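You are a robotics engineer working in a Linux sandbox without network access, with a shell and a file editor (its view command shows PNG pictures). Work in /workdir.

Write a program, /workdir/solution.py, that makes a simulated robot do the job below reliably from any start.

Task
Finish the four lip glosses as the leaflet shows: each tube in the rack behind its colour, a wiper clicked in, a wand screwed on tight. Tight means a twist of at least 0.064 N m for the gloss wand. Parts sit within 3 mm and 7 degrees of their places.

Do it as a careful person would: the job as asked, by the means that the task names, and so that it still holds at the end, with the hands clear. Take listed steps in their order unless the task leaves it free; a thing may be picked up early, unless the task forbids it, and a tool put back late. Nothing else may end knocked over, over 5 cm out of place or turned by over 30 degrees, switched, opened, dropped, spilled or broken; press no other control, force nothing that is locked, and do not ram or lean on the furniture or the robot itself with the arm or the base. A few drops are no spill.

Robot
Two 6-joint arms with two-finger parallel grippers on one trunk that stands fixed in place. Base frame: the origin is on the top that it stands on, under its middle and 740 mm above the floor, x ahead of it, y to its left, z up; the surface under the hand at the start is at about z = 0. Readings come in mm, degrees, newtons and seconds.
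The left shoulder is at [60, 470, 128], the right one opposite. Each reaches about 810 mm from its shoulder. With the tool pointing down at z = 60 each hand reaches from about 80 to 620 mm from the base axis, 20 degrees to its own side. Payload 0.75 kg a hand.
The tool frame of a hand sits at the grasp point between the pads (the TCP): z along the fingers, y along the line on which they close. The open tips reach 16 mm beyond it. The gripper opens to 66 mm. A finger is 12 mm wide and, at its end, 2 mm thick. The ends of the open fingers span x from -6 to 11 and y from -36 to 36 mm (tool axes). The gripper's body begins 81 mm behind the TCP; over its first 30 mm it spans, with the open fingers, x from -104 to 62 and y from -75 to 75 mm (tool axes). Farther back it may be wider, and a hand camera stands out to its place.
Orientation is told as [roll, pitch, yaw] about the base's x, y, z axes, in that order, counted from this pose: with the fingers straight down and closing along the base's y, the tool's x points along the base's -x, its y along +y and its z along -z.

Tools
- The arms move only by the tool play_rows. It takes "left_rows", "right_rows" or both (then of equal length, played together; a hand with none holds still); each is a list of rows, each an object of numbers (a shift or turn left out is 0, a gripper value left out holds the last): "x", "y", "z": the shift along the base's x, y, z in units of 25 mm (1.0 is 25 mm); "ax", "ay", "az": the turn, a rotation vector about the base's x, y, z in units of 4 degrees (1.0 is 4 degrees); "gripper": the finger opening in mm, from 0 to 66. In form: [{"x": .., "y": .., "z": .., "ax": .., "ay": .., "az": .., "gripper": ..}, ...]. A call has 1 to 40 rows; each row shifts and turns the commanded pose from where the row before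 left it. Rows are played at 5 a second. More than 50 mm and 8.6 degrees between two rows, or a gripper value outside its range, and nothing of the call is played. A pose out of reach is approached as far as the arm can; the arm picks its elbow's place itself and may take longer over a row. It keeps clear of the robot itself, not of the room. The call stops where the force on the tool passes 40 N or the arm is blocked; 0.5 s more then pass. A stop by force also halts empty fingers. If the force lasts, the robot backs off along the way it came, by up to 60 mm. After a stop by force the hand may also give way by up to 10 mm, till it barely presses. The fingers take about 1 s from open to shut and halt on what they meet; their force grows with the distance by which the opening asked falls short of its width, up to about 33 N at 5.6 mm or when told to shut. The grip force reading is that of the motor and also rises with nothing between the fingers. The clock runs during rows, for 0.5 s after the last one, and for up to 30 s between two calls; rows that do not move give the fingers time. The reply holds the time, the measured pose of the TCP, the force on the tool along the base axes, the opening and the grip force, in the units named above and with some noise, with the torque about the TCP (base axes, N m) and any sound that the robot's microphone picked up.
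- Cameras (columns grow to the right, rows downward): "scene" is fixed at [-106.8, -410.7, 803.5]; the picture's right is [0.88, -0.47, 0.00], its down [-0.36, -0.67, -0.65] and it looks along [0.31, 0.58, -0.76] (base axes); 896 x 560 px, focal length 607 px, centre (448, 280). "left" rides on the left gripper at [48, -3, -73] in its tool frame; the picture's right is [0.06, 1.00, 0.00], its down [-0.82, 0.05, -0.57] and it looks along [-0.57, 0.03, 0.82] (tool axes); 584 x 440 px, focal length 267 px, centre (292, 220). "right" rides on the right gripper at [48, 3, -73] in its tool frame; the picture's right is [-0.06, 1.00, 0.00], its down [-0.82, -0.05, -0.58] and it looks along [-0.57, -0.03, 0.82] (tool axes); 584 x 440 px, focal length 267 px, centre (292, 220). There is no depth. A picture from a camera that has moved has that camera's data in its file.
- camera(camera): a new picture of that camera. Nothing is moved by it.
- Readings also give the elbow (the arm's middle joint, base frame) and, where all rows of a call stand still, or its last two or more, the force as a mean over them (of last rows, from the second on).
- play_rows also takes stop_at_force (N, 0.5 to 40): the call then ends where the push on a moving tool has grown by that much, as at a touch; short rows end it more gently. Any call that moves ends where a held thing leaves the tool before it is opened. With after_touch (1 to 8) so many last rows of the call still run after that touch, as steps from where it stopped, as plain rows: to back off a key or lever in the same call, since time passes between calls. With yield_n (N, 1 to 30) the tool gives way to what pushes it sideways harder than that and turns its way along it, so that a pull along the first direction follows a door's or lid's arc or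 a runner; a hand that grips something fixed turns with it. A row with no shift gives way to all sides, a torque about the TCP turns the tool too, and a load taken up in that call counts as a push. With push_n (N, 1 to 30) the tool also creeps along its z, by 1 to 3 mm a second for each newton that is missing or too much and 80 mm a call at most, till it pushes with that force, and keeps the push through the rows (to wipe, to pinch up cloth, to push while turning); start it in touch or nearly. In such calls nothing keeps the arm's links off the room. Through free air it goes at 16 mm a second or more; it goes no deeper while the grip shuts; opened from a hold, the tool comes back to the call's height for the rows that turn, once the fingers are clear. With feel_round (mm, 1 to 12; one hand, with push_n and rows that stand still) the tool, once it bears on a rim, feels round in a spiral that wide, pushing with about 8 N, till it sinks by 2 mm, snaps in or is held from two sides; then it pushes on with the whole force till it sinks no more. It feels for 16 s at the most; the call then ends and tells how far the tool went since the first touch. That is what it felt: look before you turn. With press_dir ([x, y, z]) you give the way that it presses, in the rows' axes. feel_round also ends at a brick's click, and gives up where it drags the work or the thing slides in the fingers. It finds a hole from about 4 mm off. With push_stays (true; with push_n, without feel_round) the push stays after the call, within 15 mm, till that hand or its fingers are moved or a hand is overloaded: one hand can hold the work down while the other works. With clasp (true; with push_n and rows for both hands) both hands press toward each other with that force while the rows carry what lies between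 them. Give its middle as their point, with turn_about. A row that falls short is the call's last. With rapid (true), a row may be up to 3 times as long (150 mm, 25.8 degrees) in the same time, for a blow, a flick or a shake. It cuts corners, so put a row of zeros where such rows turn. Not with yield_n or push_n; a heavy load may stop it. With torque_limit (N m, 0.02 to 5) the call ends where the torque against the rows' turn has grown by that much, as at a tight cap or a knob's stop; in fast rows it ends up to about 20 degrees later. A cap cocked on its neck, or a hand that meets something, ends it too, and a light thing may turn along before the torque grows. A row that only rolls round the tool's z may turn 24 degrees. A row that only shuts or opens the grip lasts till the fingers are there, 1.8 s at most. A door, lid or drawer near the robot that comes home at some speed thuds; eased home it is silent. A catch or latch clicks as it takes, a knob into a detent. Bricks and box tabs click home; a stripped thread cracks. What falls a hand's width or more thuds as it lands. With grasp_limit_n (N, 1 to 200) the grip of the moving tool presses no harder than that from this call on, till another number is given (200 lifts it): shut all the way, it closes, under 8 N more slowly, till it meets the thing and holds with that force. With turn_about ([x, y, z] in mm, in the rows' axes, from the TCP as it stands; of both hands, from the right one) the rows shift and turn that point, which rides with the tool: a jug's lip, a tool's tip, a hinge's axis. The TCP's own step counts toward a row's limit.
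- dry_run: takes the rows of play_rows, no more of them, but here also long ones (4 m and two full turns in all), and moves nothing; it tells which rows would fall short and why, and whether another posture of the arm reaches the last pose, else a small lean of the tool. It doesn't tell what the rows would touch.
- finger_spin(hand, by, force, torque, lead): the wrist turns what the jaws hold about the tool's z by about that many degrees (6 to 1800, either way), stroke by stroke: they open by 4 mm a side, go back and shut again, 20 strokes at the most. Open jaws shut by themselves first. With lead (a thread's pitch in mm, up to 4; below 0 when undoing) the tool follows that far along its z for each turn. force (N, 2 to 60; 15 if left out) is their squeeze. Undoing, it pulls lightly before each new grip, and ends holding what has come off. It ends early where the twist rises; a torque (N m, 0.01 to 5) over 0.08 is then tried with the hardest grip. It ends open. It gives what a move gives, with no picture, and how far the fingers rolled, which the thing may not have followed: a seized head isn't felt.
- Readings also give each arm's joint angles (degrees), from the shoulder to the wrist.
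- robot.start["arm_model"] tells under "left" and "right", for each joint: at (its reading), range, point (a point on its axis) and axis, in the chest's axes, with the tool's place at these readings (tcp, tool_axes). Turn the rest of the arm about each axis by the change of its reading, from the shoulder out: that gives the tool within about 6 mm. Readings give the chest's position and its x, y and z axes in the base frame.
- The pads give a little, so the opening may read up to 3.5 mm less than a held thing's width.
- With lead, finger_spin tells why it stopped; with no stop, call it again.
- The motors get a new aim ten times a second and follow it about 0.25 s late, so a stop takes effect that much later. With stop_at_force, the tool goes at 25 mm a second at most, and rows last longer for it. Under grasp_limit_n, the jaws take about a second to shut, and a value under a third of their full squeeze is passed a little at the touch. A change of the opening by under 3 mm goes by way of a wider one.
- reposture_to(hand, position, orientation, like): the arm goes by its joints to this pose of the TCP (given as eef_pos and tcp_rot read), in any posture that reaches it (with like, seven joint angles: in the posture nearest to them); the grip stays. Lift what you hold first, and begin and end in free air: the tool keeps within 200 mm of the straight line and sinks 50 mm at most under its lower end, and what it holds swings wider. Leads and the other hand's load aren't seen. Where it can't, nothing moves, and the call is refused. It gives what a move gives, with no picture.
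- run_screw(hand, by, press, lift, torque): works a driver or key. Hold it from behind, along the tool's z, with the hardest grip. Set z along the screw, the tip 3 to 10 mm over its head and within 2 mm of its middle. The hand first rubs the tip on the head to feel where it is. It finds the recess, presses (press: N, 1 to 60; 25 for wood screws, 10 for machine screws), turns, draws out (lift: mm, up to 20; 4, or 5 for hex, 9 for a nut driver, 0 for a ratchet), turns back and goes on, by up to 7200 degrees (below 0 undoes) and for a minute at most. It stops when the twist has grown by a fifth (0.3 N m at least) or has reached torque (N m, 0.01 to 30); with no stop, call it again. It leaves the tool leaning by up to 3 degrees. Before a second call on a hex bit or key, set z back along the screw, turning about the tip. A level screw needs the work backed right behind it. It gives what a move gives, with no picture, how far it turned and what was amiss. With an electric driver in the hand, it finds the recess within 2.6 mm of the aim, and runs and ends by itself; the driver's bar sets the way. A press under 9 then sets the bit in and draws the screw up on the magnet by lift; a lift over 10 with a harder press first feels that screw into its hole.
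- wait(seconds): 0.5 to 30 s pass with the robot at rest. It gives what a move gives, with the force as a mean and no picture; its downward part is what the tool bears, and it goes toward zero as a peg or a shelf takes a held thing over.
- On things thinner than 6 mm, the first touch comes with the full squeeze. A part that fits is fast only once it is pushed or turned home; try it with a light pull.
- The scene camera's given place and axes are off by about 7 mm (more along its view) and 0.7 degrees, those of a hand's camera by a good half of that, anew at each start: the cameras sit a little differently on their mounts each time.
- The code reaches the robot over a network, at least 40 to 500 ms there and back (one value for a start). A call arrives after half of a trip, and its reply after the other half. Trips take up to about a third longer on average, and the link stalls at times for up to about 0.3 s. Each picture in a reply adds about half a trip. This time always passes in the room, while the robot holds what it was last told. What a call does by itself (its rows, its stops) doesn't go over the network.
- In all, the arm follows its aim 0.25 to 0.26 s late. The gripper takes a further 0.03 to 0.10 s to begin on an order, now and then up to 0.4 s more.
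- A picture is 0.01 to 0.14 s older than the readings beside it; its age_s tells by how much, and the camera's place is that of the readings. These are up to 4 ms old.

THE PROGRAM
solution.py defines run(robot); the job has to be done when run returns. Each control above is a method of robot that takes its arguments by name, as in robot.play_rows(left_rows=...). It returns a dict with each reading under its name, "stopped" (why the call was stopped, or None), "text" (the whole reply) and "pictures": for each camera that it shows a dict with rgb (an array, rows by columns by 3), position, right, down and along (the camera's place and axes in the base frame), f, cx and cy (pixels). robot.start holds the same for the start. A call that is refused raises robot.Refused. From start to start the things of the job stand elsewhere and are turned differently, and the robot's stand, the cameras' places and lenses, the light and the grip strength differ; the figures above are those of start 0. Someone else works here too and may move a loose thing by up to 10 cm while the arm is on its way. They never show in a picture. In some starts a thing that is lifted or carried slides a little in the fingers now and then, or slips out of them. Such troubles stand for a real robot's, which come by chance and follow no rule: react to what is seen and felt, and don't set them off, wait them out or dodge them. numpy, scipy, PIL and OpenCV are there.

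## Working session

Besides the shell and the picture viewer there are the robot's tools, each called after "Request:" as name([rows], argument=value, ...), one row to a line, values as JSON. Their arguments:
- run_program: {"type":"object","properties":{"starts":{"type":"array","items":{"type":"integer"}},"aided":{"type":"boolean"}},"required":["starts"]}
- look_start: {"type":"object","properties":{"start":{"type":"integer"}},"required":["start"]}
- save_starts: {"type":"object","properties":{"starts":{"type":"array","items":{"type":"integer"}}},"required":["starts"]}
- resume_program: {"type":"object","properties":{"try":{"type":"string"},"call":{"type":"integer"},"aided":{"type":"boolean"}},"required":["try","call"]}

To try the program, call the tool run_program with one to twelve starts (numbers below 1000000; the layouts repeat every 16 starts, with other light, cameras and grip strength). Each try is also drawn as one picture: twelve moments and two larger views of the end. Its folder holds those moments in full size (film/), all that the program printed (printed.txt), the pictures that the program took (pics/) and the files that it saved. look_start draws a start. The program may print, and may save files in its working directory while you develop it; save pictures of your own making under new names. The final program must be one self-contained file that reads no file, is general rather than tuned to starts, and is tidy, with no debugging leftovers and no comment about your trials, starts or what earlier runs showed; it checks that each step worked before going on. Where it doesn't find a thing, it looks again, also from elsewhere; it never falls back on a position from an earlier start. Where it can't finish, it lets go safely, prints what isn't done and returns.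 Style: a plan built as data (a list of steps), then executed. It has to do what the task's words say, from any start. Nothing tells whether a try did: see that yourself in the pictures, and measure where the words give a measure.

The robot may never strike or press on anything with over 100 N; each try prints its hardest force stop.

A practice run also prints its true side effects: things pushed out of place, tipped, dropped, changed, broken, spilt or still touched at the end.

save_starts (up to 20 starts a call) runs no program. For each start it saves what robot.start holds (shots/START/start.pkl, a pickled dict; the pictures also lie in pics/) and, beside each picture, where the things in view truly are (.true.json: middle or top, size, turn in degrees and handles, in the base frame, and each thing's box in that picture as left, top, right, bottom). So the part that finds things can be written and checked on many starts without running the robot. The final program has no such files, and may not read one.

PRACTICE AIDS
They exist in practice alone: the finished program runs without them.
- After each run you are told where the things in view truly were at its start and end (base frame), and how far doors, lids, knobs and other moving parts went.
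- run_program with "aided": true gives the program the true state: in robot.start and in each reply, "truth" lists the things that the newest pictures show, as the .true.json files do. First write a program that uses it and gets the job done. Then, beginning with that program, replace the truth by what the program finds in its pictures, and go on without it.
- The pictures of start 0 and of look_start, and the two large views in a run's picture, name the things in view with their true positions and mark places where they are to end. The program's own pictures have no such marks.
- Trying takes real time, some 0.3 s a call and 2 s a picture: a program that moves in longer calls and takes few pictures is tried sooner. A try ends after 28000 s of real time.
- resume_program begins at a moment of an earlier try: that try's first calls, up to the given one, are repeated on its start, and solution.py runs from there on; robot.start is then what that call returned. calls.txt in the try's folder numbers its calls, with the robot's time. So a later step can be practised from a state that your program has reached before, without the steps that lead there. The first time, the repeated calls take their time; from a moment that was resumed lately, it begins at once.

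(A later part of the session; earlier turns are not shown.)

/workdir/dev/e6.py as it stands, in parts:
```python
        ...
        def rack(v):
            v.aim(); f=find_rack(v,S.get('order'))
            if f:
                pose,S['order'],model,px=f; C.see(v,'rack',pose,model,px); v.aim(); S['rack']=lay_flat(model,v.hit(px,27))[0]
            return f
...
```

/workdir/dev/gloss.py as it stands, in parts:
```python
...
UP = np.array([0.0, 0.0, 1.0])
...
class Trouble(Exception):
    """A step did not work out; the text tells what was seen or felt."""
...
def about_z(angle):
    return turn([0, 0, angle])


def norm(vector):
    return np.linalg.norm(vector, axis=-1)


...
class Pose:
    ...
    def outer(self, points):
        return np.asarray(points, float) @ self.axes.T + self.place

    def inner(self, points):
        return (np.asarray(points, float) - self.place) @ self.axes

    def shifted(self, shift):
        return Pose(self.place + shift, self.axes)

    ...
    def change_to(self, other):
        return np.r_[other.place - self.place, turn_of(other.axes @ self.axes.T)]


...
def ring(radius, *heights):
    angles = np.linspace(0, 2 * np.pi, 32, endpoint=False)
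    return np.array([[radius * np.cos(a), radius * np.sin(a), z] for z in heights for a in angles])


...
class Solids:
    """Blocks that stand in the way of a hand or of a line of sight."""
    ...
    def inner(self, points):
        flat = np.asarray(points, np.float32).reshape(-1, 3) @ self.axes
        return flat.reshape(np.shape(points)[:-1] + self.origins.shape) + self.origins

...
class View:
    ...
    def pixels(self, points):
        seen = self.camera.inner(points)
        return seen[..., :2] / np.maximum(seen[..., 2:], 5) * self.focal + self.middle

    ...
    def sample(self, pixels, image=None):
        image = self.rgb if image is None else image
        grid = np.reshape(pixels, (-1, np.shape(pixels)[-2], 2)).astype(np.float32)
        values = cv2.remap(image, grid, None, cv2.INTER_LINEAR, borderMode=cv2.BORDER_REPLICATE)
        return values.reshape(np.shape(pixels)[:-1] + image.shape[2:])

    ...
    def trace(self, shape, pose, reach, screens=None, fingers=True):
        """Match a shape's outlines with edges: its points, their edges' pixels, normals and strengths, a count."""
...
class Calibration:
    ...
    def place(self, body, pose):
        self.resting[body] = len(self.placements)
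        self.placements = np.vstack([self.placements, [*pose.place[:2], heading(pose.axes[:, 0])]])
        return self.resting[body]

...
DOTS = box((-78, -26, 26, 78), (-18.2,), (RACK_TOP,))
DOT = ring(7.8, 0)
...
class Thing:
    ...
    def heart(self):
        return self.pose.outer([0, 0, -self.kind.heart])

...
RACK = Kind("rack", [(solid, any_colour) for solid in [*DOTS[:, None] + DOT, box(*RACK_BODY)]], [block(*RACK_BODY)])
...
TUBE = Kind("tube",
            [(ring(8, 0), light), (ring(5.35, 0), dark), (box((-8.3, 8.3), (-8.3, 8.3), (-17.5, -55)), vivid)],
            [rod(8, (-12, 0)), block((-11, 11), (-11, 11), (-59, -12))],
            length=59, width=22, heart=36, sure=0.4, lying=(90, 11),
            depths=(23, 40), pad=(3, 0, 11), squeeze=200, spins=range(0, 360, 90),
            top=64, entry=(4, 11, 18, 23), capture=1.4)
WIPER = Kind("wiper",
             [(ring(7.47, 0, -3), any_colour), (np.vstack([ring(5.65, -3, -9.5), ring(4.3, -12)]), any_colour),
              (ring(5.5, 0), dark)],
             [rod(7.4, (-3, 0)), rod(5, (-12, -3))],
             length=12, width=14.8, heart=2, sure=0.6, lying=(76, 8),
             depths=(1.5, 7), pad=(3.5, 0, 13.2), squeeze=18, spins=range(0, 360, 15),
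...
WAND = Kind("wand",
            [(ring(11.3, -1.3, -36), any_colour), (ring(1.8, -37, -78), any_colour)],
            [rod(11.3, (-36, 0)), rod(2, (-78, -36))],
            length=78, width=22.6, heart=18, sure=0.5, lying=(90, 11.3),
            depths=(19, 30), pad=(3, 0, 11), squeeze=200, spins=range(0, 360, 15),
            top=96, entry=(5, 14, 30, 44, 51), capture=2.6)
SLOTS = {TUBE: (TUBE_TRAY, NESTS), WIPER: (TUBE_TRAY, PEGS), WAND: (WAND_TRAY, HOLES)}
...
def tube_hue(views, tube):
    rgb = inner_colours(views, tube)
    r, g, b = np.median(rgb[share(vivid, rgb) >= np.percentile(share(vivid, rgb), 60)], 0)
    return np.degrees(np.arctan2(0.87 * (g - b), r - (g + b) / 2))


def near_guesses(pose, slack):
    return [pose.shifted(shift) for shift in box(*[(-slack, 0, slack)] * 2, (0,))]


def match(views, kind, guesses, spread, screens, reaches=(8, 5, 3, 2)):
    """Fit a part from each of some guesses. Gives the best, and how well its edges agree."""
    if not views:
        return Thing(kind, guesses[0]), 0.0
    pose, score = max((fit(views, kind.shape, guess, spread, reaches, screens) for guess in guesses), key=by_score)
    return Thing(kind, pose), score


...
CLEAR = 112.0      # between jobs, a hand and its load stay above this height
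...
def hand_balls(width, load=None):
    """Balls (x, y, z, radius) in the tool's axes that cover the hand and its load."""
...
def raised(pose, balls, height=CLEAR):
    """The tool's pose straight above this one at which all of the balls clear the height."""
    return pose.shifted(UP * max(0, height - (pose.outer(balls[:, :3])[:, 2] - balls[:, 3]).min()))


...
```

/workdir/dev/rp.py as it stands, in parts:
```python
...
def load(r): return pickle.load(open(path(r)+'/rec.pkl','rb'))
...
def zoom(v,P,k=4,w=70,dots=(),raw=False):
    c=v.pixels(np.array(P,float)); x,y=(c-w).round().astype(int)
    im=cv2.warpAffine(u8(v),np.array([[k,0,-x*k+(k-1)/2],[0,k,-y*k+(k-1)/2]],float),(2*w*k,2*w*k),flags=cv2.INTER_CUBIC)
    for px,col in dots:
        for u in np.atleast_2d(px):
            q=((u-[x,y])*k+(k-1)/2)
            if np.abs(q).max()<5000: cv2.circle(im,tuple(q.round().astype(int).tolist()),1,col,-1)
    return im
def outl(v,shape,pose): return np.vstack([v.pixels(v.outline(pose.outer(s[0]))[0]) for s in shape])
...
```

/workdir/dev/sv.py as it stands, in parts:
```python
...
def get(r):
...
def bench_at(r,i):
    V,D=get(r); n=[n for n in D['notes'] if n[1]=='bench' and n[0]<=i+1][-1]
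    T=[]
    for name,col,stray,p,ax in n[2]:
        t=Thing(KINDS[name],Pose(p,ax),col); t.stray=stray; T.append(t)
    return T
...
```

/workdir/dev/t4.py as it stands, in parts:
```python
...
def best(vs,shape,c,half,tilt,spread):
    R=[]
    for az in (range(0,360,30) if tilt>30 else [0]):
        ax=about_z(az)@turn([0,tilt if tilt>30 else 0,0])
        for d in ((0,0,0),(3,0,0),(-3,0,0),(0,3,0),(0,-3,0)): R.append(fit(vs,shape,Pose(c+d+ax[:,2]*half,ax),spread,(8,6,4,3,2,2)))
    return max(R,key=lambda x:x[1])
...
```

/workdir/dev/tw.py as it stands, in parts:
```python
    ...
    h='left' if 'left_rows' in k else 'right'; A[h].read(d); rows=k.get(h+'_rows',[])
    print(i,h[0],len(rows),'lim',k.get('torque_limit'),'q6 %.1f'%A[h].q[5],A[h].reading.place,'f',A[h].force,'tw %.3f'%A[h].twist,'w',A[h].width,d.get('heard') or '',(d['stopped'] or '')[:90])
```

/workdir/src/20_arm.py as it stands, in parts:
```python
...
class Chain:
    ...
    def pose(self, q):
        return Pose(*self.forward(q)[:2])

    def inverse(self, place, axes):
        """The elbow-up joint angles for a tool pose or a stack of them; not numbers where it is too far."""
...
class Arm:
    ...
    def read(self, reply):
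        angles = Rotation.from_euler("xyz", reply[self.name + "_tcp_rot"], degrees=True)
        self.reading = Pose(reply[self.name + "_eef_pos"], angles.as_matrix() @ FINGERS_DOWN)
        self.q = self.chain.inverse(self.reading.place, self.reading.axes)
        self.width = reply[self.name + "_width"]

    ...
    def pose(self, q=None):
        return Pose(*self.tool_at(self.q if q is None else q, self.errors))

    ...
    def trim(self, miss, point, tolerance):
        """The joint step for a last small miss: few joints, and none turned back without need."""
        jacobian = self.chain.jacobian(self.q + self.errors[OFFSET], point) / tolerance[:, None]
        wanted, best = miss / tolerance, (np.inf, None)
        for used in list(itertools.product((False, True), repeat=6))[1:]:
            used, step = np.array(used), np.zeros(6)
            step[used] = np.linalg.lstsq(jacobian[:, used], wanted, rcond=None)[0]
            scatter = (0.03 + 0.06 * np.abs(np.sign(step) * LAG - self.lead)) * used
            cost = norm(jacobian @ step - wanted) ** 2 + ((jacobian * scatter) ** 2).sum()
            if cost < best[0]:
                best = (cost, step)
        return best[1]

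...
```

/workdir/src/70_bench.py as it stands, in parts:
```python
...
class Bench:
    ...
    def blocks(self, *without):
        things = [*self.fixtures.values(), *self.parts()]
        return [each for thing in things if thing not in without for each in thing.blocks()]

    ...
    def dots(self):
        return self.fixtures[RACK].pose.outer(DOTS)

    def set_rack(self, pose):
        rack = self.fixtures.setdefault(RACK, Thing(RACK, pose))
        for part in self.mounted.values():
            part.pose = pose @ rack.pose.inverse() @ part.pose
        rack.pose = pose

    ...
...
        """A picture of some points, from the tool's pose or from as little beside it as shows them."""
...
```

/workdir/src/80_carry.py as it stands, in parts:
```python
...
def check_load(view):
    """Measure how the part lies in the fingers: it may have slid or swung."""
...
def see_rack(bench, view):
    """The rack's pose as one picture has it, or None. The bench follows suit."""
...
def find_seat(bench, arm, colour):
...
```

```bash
        views, poses = [], poses_around(arm, points.mean(0), height)
        if LEAFLET not in self.fixtures:
            poses = [pose for pose in poses if pose.place[0] < 400]
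        for _ in range(count if poses else 0):
            detour = np.nan_to_num(np.abs(arm.joints_for(stack(poses)) - arm.q).max(1)) / 200
            best = self.vantage(arm, poses, points, OPEN, detour, earlier=views)
            if best:
                self.travel(arm, best, OPEN)
                views.append(arm.look())
        return views

    def look_from_near(self, arm, pose, points, step, without=()):
        """A picture of some points, from the tool's pose or from as little beside it as shows them."""
        poses, width = poses_beside(pose, step), arm.width if arm.load else OPEN
        best = self.vantage(arm, poses, points, width, norm(stack(poses).place - pose.place) / 60, without)
        if not best:
            raise Trouble(f"the {arm.name} camera has no free view of {points.mean(0).round()}")
        self.travel(arm, best, width)
        return arm.look()

    # ------------------------------------------------------------ finding everything

    def survey(self, shift):
        """Look over the whole bench with both hands, and find all that the job still needs."""
        self.calibration.touched()
        views = []
        for arm in self.arms:
            for x, y, facing in SURVEY:
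                pose = Pose([x + shift, arm.side * (y + shift), 270], hand_axes(arm.side * facing, -25))
                self.travel(arm, pose, OPEN)
                views.append(arm.look())
            if not len(self.calibration.rows[arm]):
                self.calibration.see_fingers(views[-len(SURVEY):])
        self.survey_rack(views)
        self.survey_trays(views)
        self.fixtures[LEAFLET] = Thing(LEAFLET, find_leaflet(views))
        self.bare = find_bare_spots(views)
        doubted = [part for part in self.parts() if part.stray]
        self.loose, self.mounted = [], {key: part for key, part in self.mounted.items() if not part.stray}
        for kind in SLOTS:
            self.survey_slots(views, kind, doubted)
        for kind in (TUBE, WAND, WIPER):
            self.survey_strays(views, kind, doubted)
        self.name_colours(views)
        self.known = True

    def survey_rack(self, views):
        """Find the rack and calibrate by its dots. The first time, add pictures from close by for that."""
        for view in views:
            view.aim()
        if not self.order:
            orders = [found[1] for found in map(find_rack, views) if found]
            if not orders:
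                raise Trouble("no picture shows the rack with its four colours")
            self.order = max(orders, key=orders.count)
        if not sum(map(self.sight_rack, views)):
            raise Trouble("no picture shows the rack")
        for arm in self.arms[::-1] if LEAFLET not in self.fixtures else []:
            for view in self.look_round(arm, self.dots(), 4, height=190):
                self.sight_rack(view)
                views.append(view)

    def sight_rack(self, view):
        view.aim()
        found = find_rack(view, self.order)
        if found:
            self.set_rack(self.calibration.see(view, RACK, found[0], *found[2:]))
        return bool(found)

    def survey_trays(self, views):
        """Find the trays, tell which is which and how each is turned, and calibrate by their rims."""
        def likeness(tray, pose):
            if tray in self.fixtures:
                return -norm(self.fixtures[tray].pose.change_to(pose))
            return sum(match_slot(views, kind, pose @ Pose(slot), None)[1] ** 2
                       for kind, (holder, slots) in SLOTS.items() if holder is tray for slot in slots)

        def best_turn(tray, pose):
            turns = [pose.spun(angle) for angle in range(0, 360, 90)]
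            return max(((Thing(tray, each), likeness(tray, each)) for each in turns), key=by_score)

        for view in views:
            view.aim()
        pairs = [(best_turn(TUBE_TRAY, first), best_turn(WAND_TRAY, second))
                 for first, second in itertools.permutations(find_trays(views))]
        trays = [tray for tray, _ in max(pairs, key=lambda pair: sum(map(by_score, pair)))]
        for tray in trays:
            self.calibration.see_outline(views, tray, Solids(self.fixtures[RACK].blocks() + trays[1].blocks()[1:]))
        self.set_rack(self.calibration.pose_of(RACK))
        for tray in trays:
            self.fixtures[tray.kind] = Thing(tray.kind, self.calibration.pose_of(tray.kind))
        for view in views:
            view.aim()

    def lacks(self, part, others=()):
        """Whether the job still needs such a part, and none is known at its place."""
        known = self.parts()
        if sum(each.kind is part.kind for each in known) == len(COLOURS):
            return False
        return all(norm(part.heart() - each.heart()) > 0.8 * part.kind.width for each in [*known, *others])

    def survey_slots(self, views, kind, doubted):
        found = [match_slot(views, kind, slot, self.solids()) for slot in self.slots(kind)]
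        for part, score in sorted(found, key=by_score, reverse=True):
            if score > kind.sure - 0.1 and self.lacks(part, doubted):
                self.loose.append(part)

    def survey_strays(self, views, kind, doubted):
        """Find the parts that are not plainly in their slots: where they were last, off the rack, then on it."""
        for part in doubted:
            if part.kind is kind and self.lacks(part):
                views += self.examine(kind, part.heart())
        tried, trays = [], [self.fixtures[TUBE_TRAY], self.fixtures[WAND_TRAY]]
        for bearers in (trays, trays + [self.fixtures[RACK]]):
            if sum(part.kind is kind for part in self.parts()) < len(COLOURS):
                points = blobs(views, kind, self.blocks(*bearers) + trays[1].blocks()[1:])
                found = [match_stray(views, kind, point, self.solids()) for point in points]
                for part, score in sorted(found, key=by_score, reverse=True):
                    if score > 0.6 * kind.sure and self.lacks(part, tried):
                        tried.append(part)
                        views += self.examine(kind, part.heart())

    def examine(self, kind, point):
        """Look from close by for a part that seems to be at this point, and enter it if so. Gives the pictures."""
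        arm, solids = min(self.arms, key=lambda each: norm(point - each.shoulder)), self.solids()
        views = self.look_round(arm, point + ring(kind.width / 2, 0)[::8], 3)
        berths = self.slots(kind) + [self.seat(kind, colour).pose for colour in COLOURS]
        found = [match_slot(views, kind, berth, solids)
                 for berth in berths if norm(Thing(kind, berth).heart() - point) < 20]
        part, score = max([match_stray(views, kind, point, solids)] + [(each, 1.1 * s) for each, s in found],
                          key=by_score)
        rival = match_stray(views, WAND, part.heart(), solids)[1] if kind is TUBE else 0
        if score > max(kind.sure, rival) and self.lacks(part):
            part.stray = True
            self.loose.append(part)
        return views

    def name_colours(self, views):
        tubes = [part for part in self.loose if part.kind is TUBE]
        hues = [tube_hue(best_views(views, tube.heart()), tube) for tube in tubes]
        wanted = [colour for colour in COLOURS if (TUBE, colour) not in self.mounted]
        best = min(itertools.permutations(wanted, len(tubes)),
                   key=lambda colours: sum(wrap(hue - TUBE_HUES[colour]) ** 2 for hue, colour in zip(hues, colours)))
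        for tube, colour in zip(tubes, best):
            tube.colour = colour
E
python - <<'E'
def sub(f,a,b):
    s=open('/workdir/src/'+f).read(); assert s.count(a)==1,(f,a,s.count(a)); open('/workdir/src/'+f,'w').write(s.replace(a,b))
sub('20_arm.py','OPEN = 66.0\n','OPEN = 66.0\nSTRETCHED = 24.0      # the least bend of the elbow at which the arm is used\n')
sub('20_arm.py','(q[..., 2] > 24)','(q[..., 2] > STRETCHED)')
sub('60_room.py','''def glide(arm''','''def way_across(arm, end, balls, solids):
    """A path to a posture that keeps the balls off the solids: the plain one, or else one that bends aside."""
    middle = arm.pose((arm.q + end) / 2)
    inward = unit((arm.shoulder - middle.place) * [1, 1, 0])
    vias = [arm.joints_for(middle.shifted(UP * up + inward * back))
            for up, back in ((30, 0), (60, 30), (30, 80), (110, 80), (60, 160), (110, -40))]
    bent = [np.vstack([arm.sweep(arm.q, via), arm.sweep(via, end)]) for via in vias if arm.chain.allows(via)]
    rated = []
    for path in [arm.sweep(arm.q, end), *bent]:
        gaps = clearance(arm, path, balls, solids)
        rated.append((path, gaps.min() - min(14, gaps[0] - 2, gaps[-1] - 2)))
        if rated[-1][1] >= 0:
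            break
    path, spare = max(rated, key=by_score)
    if spare < -8:
        raise Trouble(f"the {arm.name} hand has no free way to {arm.pose(end).place.round()}")
    return path


def glide(arm''')
E
cat > src/80_carry.py <<'E'
# ---------------------------------------------------------------- carrying a part to its seat

Grasp = collections.namedtuple("Grasp", "cost arm part hold spin shifts opening")
EASY = 18.0        # the cost up to which a carry is made without looking for a better way
DETOUR = 12.0      # the cost of setting a part down and taking it anew
RETRIES = [(0, 0), (0, 0), (1, 0), (-1, 0), (0, 1), (0, -1), (2, 0), (-2, 0)]      # in a part's capture


def spin_at(arm, part, hold, solids):
    """The cost and the spin with which a held part is best lowered into this pose."""
    return best_spin(arm, part, hold, [0 * UP, part.kind.entry[-1] * UP], part.kind.width + 10, solids)


def seat_holds(bench, seat):
    """The holds in which a part can be brought to the seat, each with its cost and its arm."""
    solids = bench.solids(*bench.column(seat.colour))
    holds = {lean: hold_of(seat.kind, lean, seat.kind.depths[0]) for lean in (0, 10, 20, 30, 40, 50, 55)}
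    return [(lean / 10 + spin_at(arm, seat, hold, solids)[0], arm, hold)
            for lean, hold in holds.items() for arm in bench.arms]


def any_holds(bench, kind):
    """The holds in which a part can at least be lifted, each with its cost and its arm."""
    leans = [0] + [side * lean for lean in (25, 50, 65, 80, 90, 105, 120, 135) for side in (1, -1)]
    return [(2 * i, arm, hold_of(kind, lean, depth))
            for i, depth in enumerate(kind.depths) for lean in leans for arm in bench.arms]


def best_grasp(bench, parts, holds):
    """The easiest way to take one of the parts in one of the holds."""
    best = Grasp(np.inf, *[None] * 6)
    for part in parts:
        solids = bench.solids(part)
        shifts = way_out(part, solids)
        for (onward, arm, hold), (extra, play) in itertools.product(sorted(holds, key=by_cost), ((0, 11), (2.5, 6))):
            if onward + extra < best.cost:
                cost, spin = best_spin(arm, part, hold, shifts, part.kind.width + play, solids)
                grasp = Grasp(onward + extra + cost, arm, part, hold, spin, shifts, part.kind.width + play)
                best = min(best, grasp, key=by_cost)
    return best


def refit(bench, view, part, slack):
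    """Bring a part's place up to date from one picture. Its height and its tilt are known better than that."""
    level = np.abs(part.pose.axes[2]) < 0.7
    spread = [*np.where(level, slack, 0.6), *np.where(level | (not part.stray), 0, 3)]
    found, score = match([view], part.kind, near_guesses(part.pose, slack), spread, bench.solids(part))
    if score < part.kind.sure - 0.12 or norm(found.pose.place - part.pose.place) > 3 * slack:
        part.stray = True
        raise Trouble(f"the {part.kind.name} is not where it was seen")
    part.pose = found.pose


def take(bench, grasp):
    """Find the part again, close the fingers on it and lift it clear."""
    _, arm, part, hold, spin, shifts, opening = grasp
    kind, balls = part.kind, hand_balls(opening)

    def tool(shift):
        return (part.pose.spun(spin) @ hold.inverse()).shifted(shift)

    above = raised(tool(shifts[-1]), hand_balls(OPEN))
    refit(bench, bench.look_from_near(arm, above, part.landmarks(), 15, [part]), part, 4)
    lowest = raised(tool(shifts[-1]), balls, part.balls()[:, 2:].sum(1).max() + 10)
    nears = [lowest.shifted(UP * height) for height in (0, 8, 16, 28, 44)]
    near = nears[np.minimum(clearance(arm, arm.joints_for(stack(nears)), balls, bench.solids()), 7).argmax()]
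    bench.travel(arm, near, opening)
    refit(bench, arm.look(), part, 2)
    arm.settle(tool(shifts[-1] + UP * (near.place - tool(shifts[-1]).place)[2]), kind.pad, 1.5, 3, 2.5)
    for shift in shifts[::-1]:
        glide(arm, tool(shift), kind.pad, 16)
    width = arm.grip(0, kind.squeeze)
    if not 0.65 * kind.width < width < kind.width + 2.5:
        arm.grip(opening)
        part.stray = True
        raise Trouble(f"the fingers shut to {width:.1f} mm, not on the {kind.name}")
    origin, arm.load = arm.pose(), Thing(kind, hold, part.colour)
    bench.loose.remove(part)
    for shift in shifts[1:]:
        arm.go(origin.shifted(shift), 8)
    rise(arm, step=12)


def check_load(view):
    """Measure how the part lies in the fingers: it may have slid or swung."""
    load, kind = view.arm.load, view.arm.load.kind
    spread = [2, 0.7, 2, 1, 4, 1.5 * (kind is TUBE)]
    found, score = match([view], kind, [view.tool @ load.pose], spread, None)
    if score < kind.sure + 0.25:
        swings = [Pose(kind.pad, turn([0, angle, 0])) @ Pose(kind.pad).inverse() for angle in (-12, 0, 12)]
        slides = [Pose(UP * kind.length * slide) for slide in (0.06, -0.06, -0.13, -0.2)]
        guesses = [view.tool @ swing @ load.pose @ slide for swing in swings for slide in slides]
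        other, better = match([view], kind, guesses, spread, None)
        if better > score + 0.1:
            found, score = other, better
    if score < 0.2 or view.width < 0.6 * kind.width:
        raise Trouble(f"the {kind.name} is not in the fingers")
    load.pose = view.tool.inverse() @ found.pose


def see_rack(bench, view):
    """The rack's pose as one picture has it, or None. The bench follows suit."""
    rack, load, found = bench.fixtures[RACK], view.arm.load, find_rack(view, bench.order)
    screens = Solids(bench.blocks(rack) + (placed(load.blocks(), view.tool) if load else []))
    guesses = [rack.pose] + ([found[0]] if found and norm(found[0].place - rack.pose.place) > 6 else [])
    for guess in guesses:
        pose, score = fit([view], RACK.shape, guess, [3, 3, 1.5, 0.3, 0.3, 1.5], (8, 5, 3, 2), screens)
        dots = pose.outer(DOTS)
        shown = view.shows(view.pixels(dots)) & ~screens.hide(view.camera.place, dots)
        right = np.array([dot_colour(view, dot) for dot in dots]) == bench.order
        if score > 0.55 and (right & shown).sum() > shown.sum() / 2:
            bench.set_rack(Pose(at_height(pose.place, 0), about_z(heading(pose.axes[:, 0]))))
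            return pose
    return None


def seat_for_load(bench, arm, colour):
    """The pose that the held part is to have in the rack."""
    seat = bench.seat(arm.load.kind, colour)
    spin = spin_at(arm, seat, arm.load.pose, bench.solids(*bench.column(colour)))[1]
    if spin is None:
        raise Trouble(f"the {colour} pocket is out of this grasp's reach")
    return seat.pose.spun(spin)


def find_seat(bench, arm, colour):
    """With the part held high, look for the rack, which may have been moved."""
    for attempt in range(6):
        before, tool = bench.fixtures[RACK].pose, seat_for_load(bench, arm, colour) @ arm.load.pose.inverse()
        above = raised(tool, hand_balls(arm.width, arm.load), CLEAR + 25 * bool(attempt))
        points = np.vstack(bench.dots() + DOT[::8, None]) + 70 * (attempt > 1) * about_z(90 * attempt)[0]
        view = bench.look_from_near(arm, above, points, 45)
        check_load(view)
        if see_rack(bench, view):
            if norm(before.change_to(bench.fixtures[RACK].pose)) > 12:
                return find_seat(bench, arm, colour)
            return None
    raise Trouble("the rack is not where it was seen")


def see_seat(bench, arm, colour):
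    """Look at the part and at the opening that takes it in one picture. Gives the part's pose there, or None."""
    seat, below, before = seat_for_load(bench, arm, colour), bench.column(colour)[-1:], bench.fixtures[RACK].pose
    nearest = bench.dots()[norm(bench.dots() - seat.place).argsort()[:3]]
    points = below[0].pose.outer(ring(11, 0)[::4]) if below else np.vstack(nearest + DOT[::8, None])
    hover = seat.shifted(UP * (arm.load.kind.entry[-1] + (23 if below else 43))) @ arm.load.pose.inverse()
    view = bench.look_from_near(arm, hover, points, 22, below)
    check_load(view)
    rack = see_rack(bench, view)
    if norm(before.change_to(bench.fixtures[RACK].pose)) > 12 or not (rack or below):
        return None
    if rack:
        seat = rack @ before.inverse() @ seat
    for part in below:
        guesses = near_guesses(part.pose.shifted(UP * (rack.place[2] if rack else 0)), 2.5)
        screens = Solids(bench.blocks(part) + placed(arm.load.blocks(), view.tool))
        found, score = match([view], part.kind, guesses, [2, 2, 0.5, 1, 1, 0], screens, (5, 3, 2))
        if score < part.kind.sure - 0.15:
            return None
        seat = Pose(at_height(found.pose.place, seat.place[2]), seat.axes)
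    return seat


def aim_at_seat(bench, arm, colour):
    for _ in range(3):
        seat = see_seat(bench, arm, colour)
        if seat:
            return seat
        find_seat(bench, arm, colour)
    raise Trouble(f"the {colour} seat does not show from close by")


def let_in(bench, arm, seat):
    """Lower the load into its seat, step by step, until something holds it up. Tells whether it went in."""
    kind, snaps = arm.load.kind, arm.snaps
    mouth = seat.shifted(UP * (kind.entry[-1] - 1)) @ arm.load.pose.inverse()
    bench.travel(arm, mouth.shifted(UP * 13))
    glide(arm, mouth.shifted(UP * 3), arm.load.tip(), 5)
    for start, depth in zip((0, *kind.entry), kind.entry):
        goals = [mouth.shifted(-UP * each) for each in np.linspace(start, depth, 4)[1:]]
        arm.follow(arm.joints_for(stack(goals)), touching=True)
        reached = mouth.place[2] - arm.pose().place[2]
        if reached < depth - min(4, kind.entry[-1] / 3) or arm.snaps > snaps:
            break
    below_fingers = kind.length + arm.load.pose.inner(finger(arm.width, 1, 0))[:, 2].min()
    return reached > min(below_fingers, kind.entry[-1]) / 2 or arm.snaps > snaps


def put(bench, arm, aim):
    """Let the load into the pose that `aim` finds for it. Where it jams, look again and try a little aside."""
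    for attempt, offset in enumerate(RETRIES):
        if attempt:
            arm.go(arm.pose().shifted(UP * 25), 8)
        if let_in(bench, arm, aim() @ Pose(np.r_[offset, 0] * arm.load.kind.capture)):
            return
    raise Trouble(f"the {arm.load.kind.name} does not go into its place")


def release(arm):
    """Open the fingers and leave upward. Gives the part as it was let go."""
    part, arm.load = Thing(arm.load.kind, arm.pose() @ arm.load.pose, arm.load.colour), None
    arm.grip(part.kind.width + 10)
    rise(arm, 30, 14)
    return part


def rests(bench, kind, near):
    """Poses in which a part can be left near a point: on bare spots of the mat, or a wand in its stand."""
    spots = bench.bare[Solids(TRUNK + bench.blocks()).distance(bench.bare) > 55]
    spots = spots[norm(spots - near).argsort()[:16:2]]
    poses = [Pose(at_height(spot + axes[:, 2] * kind.length / 2, kind.lying[1]), axes)
             for spot in spots for axes in lying_axes(kind)]
    if kind is not WAND:
        return poses + [Pose(at_height(spot, kind.length)) for spot in spots]
    return poses + [slot for slot in bench.slots(kind)
                    if all(norm(part.pose.place - slot.place) > 30 for part in bench.loose)]


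def set_down(bench, arm, holds):
    """Bring the load to rest where it is easiest to take it again in one of the holds."""
    kind, solids, best = arm.load.kind, bench.solids(), (np.inf, None)
    for pose in rests(bench, kind, (arm.pose().place + bench.fixtures[RACK].pose.place) / 2):
        cost, spin = spin_at(arm, Thing(kind, pose), arm.load.pose, solids)
        if cost + min(holds, key=by_cost)[0] < best[0] or best[1] is None and spin is not None:
            again = best_grasp(bench, [Thing(kind, pose)], holds).cost
            best = min(best, (cost + min(again, 50), pose.spun(spin)), key=by_cost)
    if best[1] is None:
        raise Trouble(f"there is no place to set the {kind.name} down")

    def aim():
        bench.travel(arm, raised(best[1] @ arm.load.pose.inverse(), hand_balls(arm.width, arm.load)))
        check_load(arm.look())
        return best[1]

    put(bench, arm, aim)


def let_go(bench, arm, holds):
    """Set the load down if it is still in the fingers. Either way, note where to look for it."""
    kind = arm.load.kind
    try:
        if arm.grip(0, kind.squeeze) > 0.6 * kind.width:
            set_down(bench, arm, holds)
    finally:
        lost = arm.width < 0.6 * kind.width
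        part = release(arm)
        part.pose, part.stray = part.pose.shifted(UP * lost * (10 - part.heart()[2])), True
        bench.loose.append(part)


def choose_grasp(bench, seat, holds):
    """The best way to take a part for the seat. Strays go first, while the rack has room.

    A part that lies too awkwardly is first moved to a better place.
    """
    def at_hand():
        return [part for part in bench.loose if part.kind is seat.kind and part.colour in (None, seat.colour)]

    if not at_hand():
        raise Trouble(f"no {seat.kind.name} for the {seat.colour} gloss is in the pictures")
    grasp = best_grasp(bench, [part for part in at_hand() if part.stray], holds)
    if grasp.cost > EASY:
        grasp = best_grasp(bench, at_hand(), holds)
    if grasp.cost > EASY:
        aside = best_grasp(bench, at_hand(), any_holds(bench, seat.kind))
        if aside.cost + DETOUR + min(holds, key=by_cost)[0] < grasp.cost:
            with_part(bench, aside, holds, None)
            bench.examine(seat.kind, bench.loose.pop().heart())
            grasp = best_grasp(bench, at_hand(), holds)
    if grasp.part is None:
        raise Trouble(f"no hand can bring a {seat.kind.name} to the {seat.colour} pocket")
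    return grasp


def with_part(bench, grasp, holds, colour):
    """Take a part and seat it in this colour's column. Without a colour, or after trouble, set it down."""
    arm = grasp.arm
    try:
        take(bench, grasp)
        if colour:
            find_seat(bench, arm, colour)
            put(bench, arm, lambda: aim_at_seat(bench, arm, colour))
            bench.mounted[grasp.part.kind, colour] = bench.seat(grasp.part.kind, colour)
            release(arm)
    finally:
        if arm.load:
            let_go(bench, arm, holds)


def mount(bench, kind, colour):
    """Bring a part of this kind to its seat in the column of this colour, and see that it stands there."""
    seat = bench.seat(kind, colour)
    for part in bench.loose:
        if part.kind is kind and norm(part.pose.place - seat.pose.place) < 6.5 and part.pose.axis[2] > 0.95:
            bench.loose.remove(part)
            bench.mounted[kind, colour] = seat
            return
    holds = seat_holds(bench, seat)
    grasp = choose_grasp(bench, seat, holds)
    arm, snaps = grasp.arm, grasp.arm.snaps
    with_part(bench, grasp, holds, colour)
    part = bench.mounted[kind, colour]
    part.fast = kind is WIPER and arm.snaps > snaps
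    view = bench.look_from_near(arm, arm.pose(), part.pose.outer(ring(9, 0)[::4]), 22, bench.column(colour))
    refit(bench, view, part, 2.5)
    part.pose = bench.seat(kind, colour).pose
E
cat > src/85_finish.py <<'E'
# ---------------------------------------------------------------- clicking and screwing

PITCH, THREAD = 2.75, 720.0      # the wand's thread: mm a turn, and degrees in all
CAP_OPENING = 32.0


def look_over(bench, arm, part, above):
    """From about this tool pose, make sure that the rack stands where it did, and find the part on it."""
    before, points = bench.fixtures[RACK].pose, np.vstack([part.pose.outer(ring(9, 0)[::2]), bench.dots()])
    view = bench.look_from_near(arm, above, points, 15, bench.column(part.colour))
    seen = see_rack(bench, view) or any([see_rack(bench, each) for each in bench.look_round(arm, bench.dots(), 2)])
    if not seen or norm(before.change_to(bench.fixtures[RACK].pose)) > 12:
        raise Trouble("the rack is not where it was seen")
    refit(bench, view, part, 2.5)


def click(bench, kind, colour):
    """Press the wiper into the tube's neck with the fingertips, until it snaps."""
    wiper, solids = bench.mounted[kind, colour], bench.solids(*bench.column(colour))
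    hold = Pose([3.5, 0, 16], FINGERS_DOWN)
    plans = [(*best_spin(arm, wiper, hold, [0 * UP], 6, solids), arm) for arm in bench.arms]
    _, spin, arm = min(plans, key=lambda plan: plan[0] + 2 * (plan[2] in bench.parked))
    if spin is None:
        raise Trouble(f"no hand reaches the {colour} wiper from above")
    look_over(bench, arm, wiper, raised(wiper.pose.spun(spin) @ hold.inverse(), hand_balls(OPEN)))
    goal, snaps = wiper.pose.spun(spin) @ hold.inverse(), arm.snaps
    bench.travel(arm, goal.shifted(UP * 14), 6)
    glide(arm, goal.shifted(UP * 4), hold.place, 6)
    for depth in range(4, 35, 6):
        goals = [goal.shifted(-UP * each) for each in (depth - 3, depth, depth)]
        if arm.play(arm.joints_for(stack(goals)), touching=True) or arm.snaps > snaps:
            break
    rise(arm, 30, 10)
    bench.presses[colour] += 1
    wiper.fast = arm.snaps > snaps or bench.presses[colour] > 2      # found in its seat after each full press
    if not wiper.fast:
        wiper.stray = True
        raise Trouble(f"the {colour} wiper did not snap in")


def over_cap(arm, top, roll):
    """The posture with the pads round a cap whose top is there, and the wrist rolled clockwise by so much."""
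    return np.r_[arm.joints_for(Pose(top - UP * 6, FINGERS_DOWN))[:5], arm.chain.sense * roll]


def free_rolls(bench, arm, wand):
    """The longest run of wrist rolls over the cap that keeps the hand clear: its cost, the arm, and its ends."""
    rolls = np.arange(-140, 141, 10)
    q = np.array([over_cap(arm, wand.pose.place - UP * 5, roll) for roll in rolls])
    free = clearance(arm, q, hand_balls(CAP_OPENING), bench.solids(*bench.column(wand.colour))) > 6
    runs = np.split(rolls, np.flatnonzero(np.diff(free)) + 1)[int(not free[0])::2]
    first, last = max(runs, key=len, default=rolls[:1])[[0, -1]]
    return strain(arm, q).min() + (600 / (last - first) if last - first >= 40 else np.inf), arm, first, last


def tighten(bench, kind, colour):
    """Screw the wand down stroke by stroke, and draw it tight against the end of its thread."""
    wand, turned = bench.mounted[kind, colour], bench.turned
    cost, arm, first, last = min((free_rolls(bench, arm, wand) for arm in bench.arms), key=by_cost)
    if np.isinf(cost):
        raise Trouble(f"no hand has room to turn the {colour} wand")
    look_over(bench, arm, wand, raised(arm.pose(over_cap(arm, wand.pose.place, first)), hand_balls(OPEN), CLEAR + 10))
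    top, budget = at_height(wand.pose.place, kind.top), turned[colour] + 1.5 * THREAD

    def roll():
        return arm.chain.sense * arm.q[5]

    def posture(at, further=0.0):
        return over_cap(arm, top - UP * PITCH * np.clip(turned[colour] + further, 0, THREAD) / 360, at)

    def twist(by, step, limit):
        """Turn the cap, and tell whether the twist grew by the limit."""
        start = roll()
        path = np.linspace(arm.q, posture(start + by, by), int(abs(by) / step) + 2)[1:]
        stopped = arm.play(path, torque_limit=limit)
        turned[colour] += roll() - start
        return bool(stopped)

    def stroke():
        """Turn on as far as the wrist has room. Tells whether the cap stood firm against twice the twist asked."""
        while last - roll() > 12:
            if twist(min(100, last - roll()), 8 if turned[colour] < THREAD - 140 else 5, 0.06) and last - roll() > 12:
                before = turned[colour]
                if twist(min(24, last - roll()), 1.5, 0.13) and turned[colour] - before < 10:
                    return True
        return False

    bench.travel(arm, arm.pose(posture(first)).shifted(UP * 34), CAP_OPENING)
    arm.settle(arm.pose(posture(first)).shifted(UP * 32), (0, 0, 11), 1.5, 3, 2.5)
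    glide(arm, arm.pose(posture(first)), (0, 0, 11), 16)
    try:
        while turned[colour] < budget:
            if abs(arm.grip(0) - kind.width) > 3:
                raise Trouble(f"the fingers do not hold the {colour} cap")
            if stroke():
                wand.fast = turned[colour] > THREAD - 60
                if turned[colour] < THREAD / 2:
                    twist(first - roll(), 5, 0.3)      # a cap that went on askew is undone
                break
            arm.grip(CAP_OPENING)
            arm.follow(arm.sweep(arm.q, posture(first)))
            arm.settle(arm.pose(posture(first)), (0, 0, 11), 1, 1.5, 3, 3)
    finally:
        arm.grip(CAP_OPENING)
        rise(arm, 30, 14)
    if not wand.fast:
        raise Trouble(f"the {colour} wand is not tight after {turned[colour]:.0f} degrees")
E
cat > src/90_plan.py <<'E'
# ---------------------------------------------------------------- the plan

Step = collections.namedtuple("Step", "text action kind colour")
SHIFTS = (0, 0, 20, -20, 10, -10)      # for each try of a step: how far from their usual places the cameras survey


def build_plan():
    """The leaflet's steps: all tubes, then all wipers, then all wands."""
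    plan = [Step("stand the tube in the rack", mount, TUBE, colour) for colour in COLOURS]
    for colour in COLOURS:
        plan.append(Step("set a wiper in the neck", mount, WIPER, colour))
        plan.append(Step("click the wiper in", click, WIPER, colour))
    plan += [Step("set a wand in the tube", mount, WAND, colour) for colour in COLOURS]
    plan += [Step("screw the wand tight", tighten, WAND, colour) for colour in COLOURS]
    return plan


def is_done(bench, step):
    part = bench.mounted.get((step.kind, step.colour))
    return bool(part) and not part.stray and (step.action is mount or part.fast)


def next_step(bench, plan, tries):
    """The first step that is not done, leaving out each gloss whose next step has had all its tries."""
    waiting = [step for step in plan if not is_done(bench, step)]
    stuck = {step.colour for step in waiting if tries[step] == len(SHIFTS)}
    return next((step for step in waiting if step.colour not in stuck), None)


def run(robot):
    bench, plan, tries = Bench(robot), build_plan(), collections.Counter()
    troubles = (Trouble, robot.Refused, ValueError)
    while step := next_step(bench, plan, tries):
        tries[step] += 1
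        try:
            if not bench.known:
                bench.survey(SHIFTS[tries[step] - 1])
            step.action(bench, step.kind, step.colour)
        except troubles as trouble:
            print(f"{step.colour}, {step.text}: {trouble}")
            bench.known = False
    for arm in bench.arms:
        try:
            bench.park(arm)
        except troubles as trouble:
            print(f"parking the {arm.name} arm: {trouble}")
    undone = [step for step in plan if not is_done(bench, step)]
    for step in undone:
        print(f"Not done: {step.colour}, {step.text}")
    if not undone:
        print("All four glosses are finished.")
E
cd dev; python build.py; awk 'length>120{print FILENAME": "FNR": "length}' ../src/*.py; python -m pyflakes gloss.py 2>&1 | head
```

```text
1867 lines
python3.13: No module named pyflakes
```

```bash
cd /workdir; python - <<'E'
def sub(f,a,b):
    s=open('/workdir/'+f).read(); assert s.count(a)==1,(f,a,s.count(a)); open('/workdir/'+f,'w').write(s.replace(a,b))
s=open('src/80_carry.py').read(); a=s.index('def find_seat'); b=s.index('def see_seat')
s=s[:a]+'''def find_seat(bench, arm, colour):
    """With the part held high, look for the rack, which may have been moved: ahead first, then to all sides."""
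    misses = 0
    for _ in range(8):
        before, tool = bench.fixtures[RACK].pose, seat_for_load(bench, arm, colour) @ arm.load.pose.inverse()
        above = raised(tool, hand_balls(arm.width, arm.load), CLEAR + 30 * bool(misses))
        points = np.vstack(bench.dots() + DOT[::8, None]) + 70 * (misses > 1) * about_z(90 * misses)[0]
        view = bench.look_from_near(arm, above, points, 45)
        check_load(view)
        misses = 0 if see_rack(bench, view) else misses + 1
        if not misses and not bench.rack_moved(before):
            return
    raise Trouble("the rack is not where it was seen")


'''+s[b:]
open('src/80_carry.py','w').write(s)
sub('src/80_carry.py','if norm(before.change_to(bench.fixtures[RACK].pose)) > 12 or not (rack or below):','if bench.rack_moved(before) or not (rack or below):')
sub('src/85_finish.py','if not seen or norm(before.change_to(bench.fixtures[RACK].pose)) > 12:','if not seen or bench.rack_moved(before):')
sub('src/70_bench.py','''    def set_rack(self, pose):''','''    def rack_moved(self, before):
        return norm(self.dots() - before.outer(DOTS)).max() > 12

    def set_rack(self, pose):''')
sub('src/80_carry.py',"if cost + min(holds, key=by_cost)[0] < best[0] or best[1] is None and spin is not None:","if cost < best[0]:")
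sub('dev/tw.py',"'f',A[h].force,'tw %.3f'%A[h].twist","'f',np.array(d[h+'_contact_force']),'tw %.3f'%(np.array(d[h+'_ft_torque'])@A[h].reading.axis)")
E
cd dev; python build.py
cat > t43.py <<'E'
from sv import *
rng=np.random.default_rng(0); S=collections.defaultdict(list); H=collections.defaultdict(list); BR=collections.defaultdict(list)
def tr(v,name,c):
    T=[t for t in v.truth if name in t['name'] and 'tray' not in t['name']]
    if not T: return None
    t=min(T,key=lambda t:norm(np.array(t['centre'])-c)); return t if norm(np.array(t['centre'])-c)<16 else None
def ann(v,p): return np.median(v.sample(v.pixels(p.outer(ring(6.5,0)))).min(-1)),np.percentile(v.sample(v.pixels(p.outer(ring(6.5,0)))).min(-1),25)
for r in sys.argv[1:]:
    V,D=get(r); n0=[n for n in D['notes'] if n[1]=='bench'][0]
    for i,v in V.items():
        if i<n0[0]: continue
        T=bench_at(r,i); rack=[t for t in T if t.kind is RACK][0]; fx=[b for t in T if t.kind not in SLOTS for b in t.blocks()]
        held=[b for k,p,s in v.matches[:1] if v.width<24 for b in Thing(k,p).blocks()]
        for K in (TUBE,WIPER,WAND):
            M=[m for m in v.matches if m[0] is K]
            if not M: continue
            k,p,s=max(M,key=lambda m:m[2]); t=tr(v,K.name,p.outer([0,0,-K.length/2]))
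            if t is None: continue
            cls='held' if v.width<24 and norm(Thing(K,p).heart()-v.tool.place)<40 else 'seat' if np.abs(rack.pose.inner(p.place)[1]-9)<8 and p.place[2]>55 else 'tray'
            scr=None if cls=='held' else Solids(fx+held)
            f,sc=match([v],K,near_guesses(p,2),[2,2,.6,0,0,0] if cls!='held' else [2,.7,2,1,4,1],scr); S[K.name,cls,'true'].append(sc)
            if K is TUBE and cls!='seat': H[t['name'][:3],cls].append(tube_hue([v],f))
            if cls!='held':
                g=p.shifted(about_z(rng.uniform(0,360))[0]*rng.uniform(22,32)); f2,s2=match([v],K,near_guesses(g,4),[4,4,.6,0,0,0],scr)
                S[K.name,cls,'off'].append(s2*(norm(f2.pose.place-g.place)<12))
            if K is WIPER and cls!='held': BR[cls].append(ann(v,f.pose))
            if K is TUBE and cls=='seat' and (not tr(v,'wiper',p.place) or v.width<16):
                g=p.shifted(UP*4.5); f2,s2=match([v],WIPER,near_guesses(g,2.5),[2.5,2.5,.6,0,0,0],scr); S['wiper','neck','false'].append(s2); BR['neck'].append(ann(v,f2.pose))
for k in sorted(S): print(k,len(S[k]),np.percentile(S[k],[0,5,25,50,75,95,100]))
for k in sorted(H): print(k,len(H[k]),np.percentile(H[k],[0,10,50,90,100]))
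for k in BR: print(k,len(BR[k]),np.percentile(BR[k],[0,10,50,90,100],axis=0).T)
E
time python t43.py 018_start2 018_start4 018_start9 018_start15
```

```text
1870 lines
('tube', 'held', 'true') 54 [0.26 0.34 0.47 0.58 0.59 0.62 0.65]
('tube', 'seat', 'off') 80 [0.   0.05 0.09 0.12 0.16 0.2  0.26]
('tube', 'seat', 'true') 80 [0.53 0.57 0.62 0.64 0.68 0.73 0.75]
('tube', 'tray', 'off') 39 [0.04 0.04 0.08 0.11 0.13 0.17 0.17]
('tube', 'tray', 'true') 39 [0.35 0.42 0.5  0.63 0.68 0.7  0.71]
('wand', 'held', 'true') 49 [0.77 0.78 0.79 0.81 0.85 0.9  0.94]
('wand', 'seat', 'off') 24 [0.   0.09 0.2  0.23 0.3  0.36 0.47]
('wand', 'seat', 'true') 24 [0.63 0.69 0.75 0.78 0.83 0.89 0.91]
('wand', 'tray', 'off') 32 [0.08 0.1  0.18 0.2  0.25 0.42 0.49]
('wand', 'tray', 'true') 32 [0.71 0.75 0.79 0.81 0.84 0.9  0.92]
('wiper', 'held', 'true') 85 [0.63 0.69 0.75 0.78 0.82 0.88 0.92]
('wiper', 'neck', 'false') 80 [0.56 0.59 0.63 0.65 0.68 0.7  0.78]
('wiper', 'seat', 'off') 30 [0.05 0.09 0.16 0.22 0.28 0.41 0.57]
('wiper', 'seat', 'true') 30 [0.81 0.82 0.85 0.9  0.91 0.94 0.95]
('wiper', 'tray', 'off') 54 [0.   0.05 0.09 0.12 0.16 0.26 0.35]
('wiper', 'tray', 'true') 54 [0.37 0.39 0.6  0.91 0.96 0.97 0.98]
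('ora', 'held') 15 [14.25 14.67 17.45 19.33 19.56]
('ora', 'tray') 9 [ 0.17  7.96 13.36 15.59 16.75]
('pin', 'held') 21 [-17.18 -15.34  -7.66  -4.92  -4.61]
('pin', 'tray') 12 [-42.1  -31.7  -19.91 -16.45 -15.09]
('pur', 'held') 10 [-84.95 -82.51 -74.43 -61.99 -60.42]
('pur', 'tray') 10 [-81.96 -81.64 -79.5  -70.24 -67.76]
('red', 'held') 8 [1.46 1.86 3.93 4.74 4.84]
('red', 'tray') 8 [-9.97 -6.89 -2.52  0.06  0.59]
neck 80 [[ 91.24 126.82 152.41 166.7  193.9 ]
 [ 86.58 122.26 144.17 156.76 187.45]]
tray 54 [[ 87.53 104.66 141.28 185.94 210.45]
 [ 84.72  95.96 120.71 181.09 203.86]]
seat 30 [[151.08 161.82 173.4  188.87 204.07]
 [145.48 154.01 170.09 180.06 193.91]]
real	2m26.068s
user	2m21.112s
sys	0m4.890s
```

```bash
cd /workdir/dev; cat > t44.py <<'E'
from sv import *
ims=[]
for r in sys.argv[1:]:
    V,D=get(r); n0=[n for n in D['notes'] if n[1]=='bench'][0]
    for i,v in V.items():
        if i<n0[0]: continue
        M=[m for m in v.matches if m[0] is WIPER]
        if not M or v.width<20: continue
        k,p,s=max(M,key=lambda m:m[2])
        if p.place[2]>50: continue
        T=bench_at(r,i); fx=[b for t in T if t.kind not in SLOTS for b in t.blocks()]
        f,sc=match([v],WIPER,near_guesses(p,2),[2,2,.6,0,0,0],Solids(fx))
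        if sc<.75:
            print(r,i,p.place,round(s,2),round(sc,2),round(v.width),v.trace(WIPER.shape,f.pose,2,Solids(fx))[4],round(match([v],WIPER,near_guesses(p,2),[2,2,.6,0,0,0],None)[1],2),round(match([v],WIPER,near_guesses(p,2),[2,2,4,0,0,0],None)[1],2))
            ims.append(zoom(v,f.pose.place,5,30,[(outl(v,WIPER.shape,f.pose)[::2],(0,255,255))]))
ims=ims[:15]
while len(ims)%5: ims.append(0*ims[0])
cv2.imwrite('/tmp/s.png',np.vstack([np.hstack(ims[i:i+5]) for i in range(0,len(ims),5)])[...,::-1])
E
python t44.py 018_start2 018_start4 018_start9 018_start15
```

```text
018_start9 369 [236.77 281.72  27.04] 0.52 0.53 66 49 0.53 0.55
018_start9 371 [236.15 282.4   27.26] 0.36 0.4 26 72 0.41 0.42
018_start9 400 [236.37 281.77  27.03] 0.5 0.51 66 51 0.51 0.52
018_start9 402 [236.77 281.87  26.97] 0.35 0.41 26 73 0.44 0.43
018_start9 431 [236.45 281.62  27.05] 0.51 0.53 66 50 0.53 0.53
018_start9 433 [235.86 282.01  27.21] 0.32 0.38 26 70 0.38 0.39
018_start9 462 [236.51 281.59  26.97] 0.41 0.43 66 54 0.41 0.43
018_start9 464 [236.02 282.33  26.85] 0.33 0.4 26 75 0.4 0.4
018_start9 493 [236.11 281.82  26.56] 0.4 0.41 66 55 0.41 0.42
018_start9 495 [236.58 282.72  26.88] 0.29 0.37 26 74 0.37 0.37
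018_start9 524 [235.91 281.85  27.08] 0.4 0.41 66 55 0.44 0.43
018_start9 526 [235.53 282.95  27.04] 0.33 0.41 26 75 0.38 0.41
018_start9 555 [236.11 282.06  27.26] 0.38 0.44 66 55 0.45 0.47
018_start9 557 [236.12 283.25  27.56] 0.32 0.37 26 74 0.36 0.37
```

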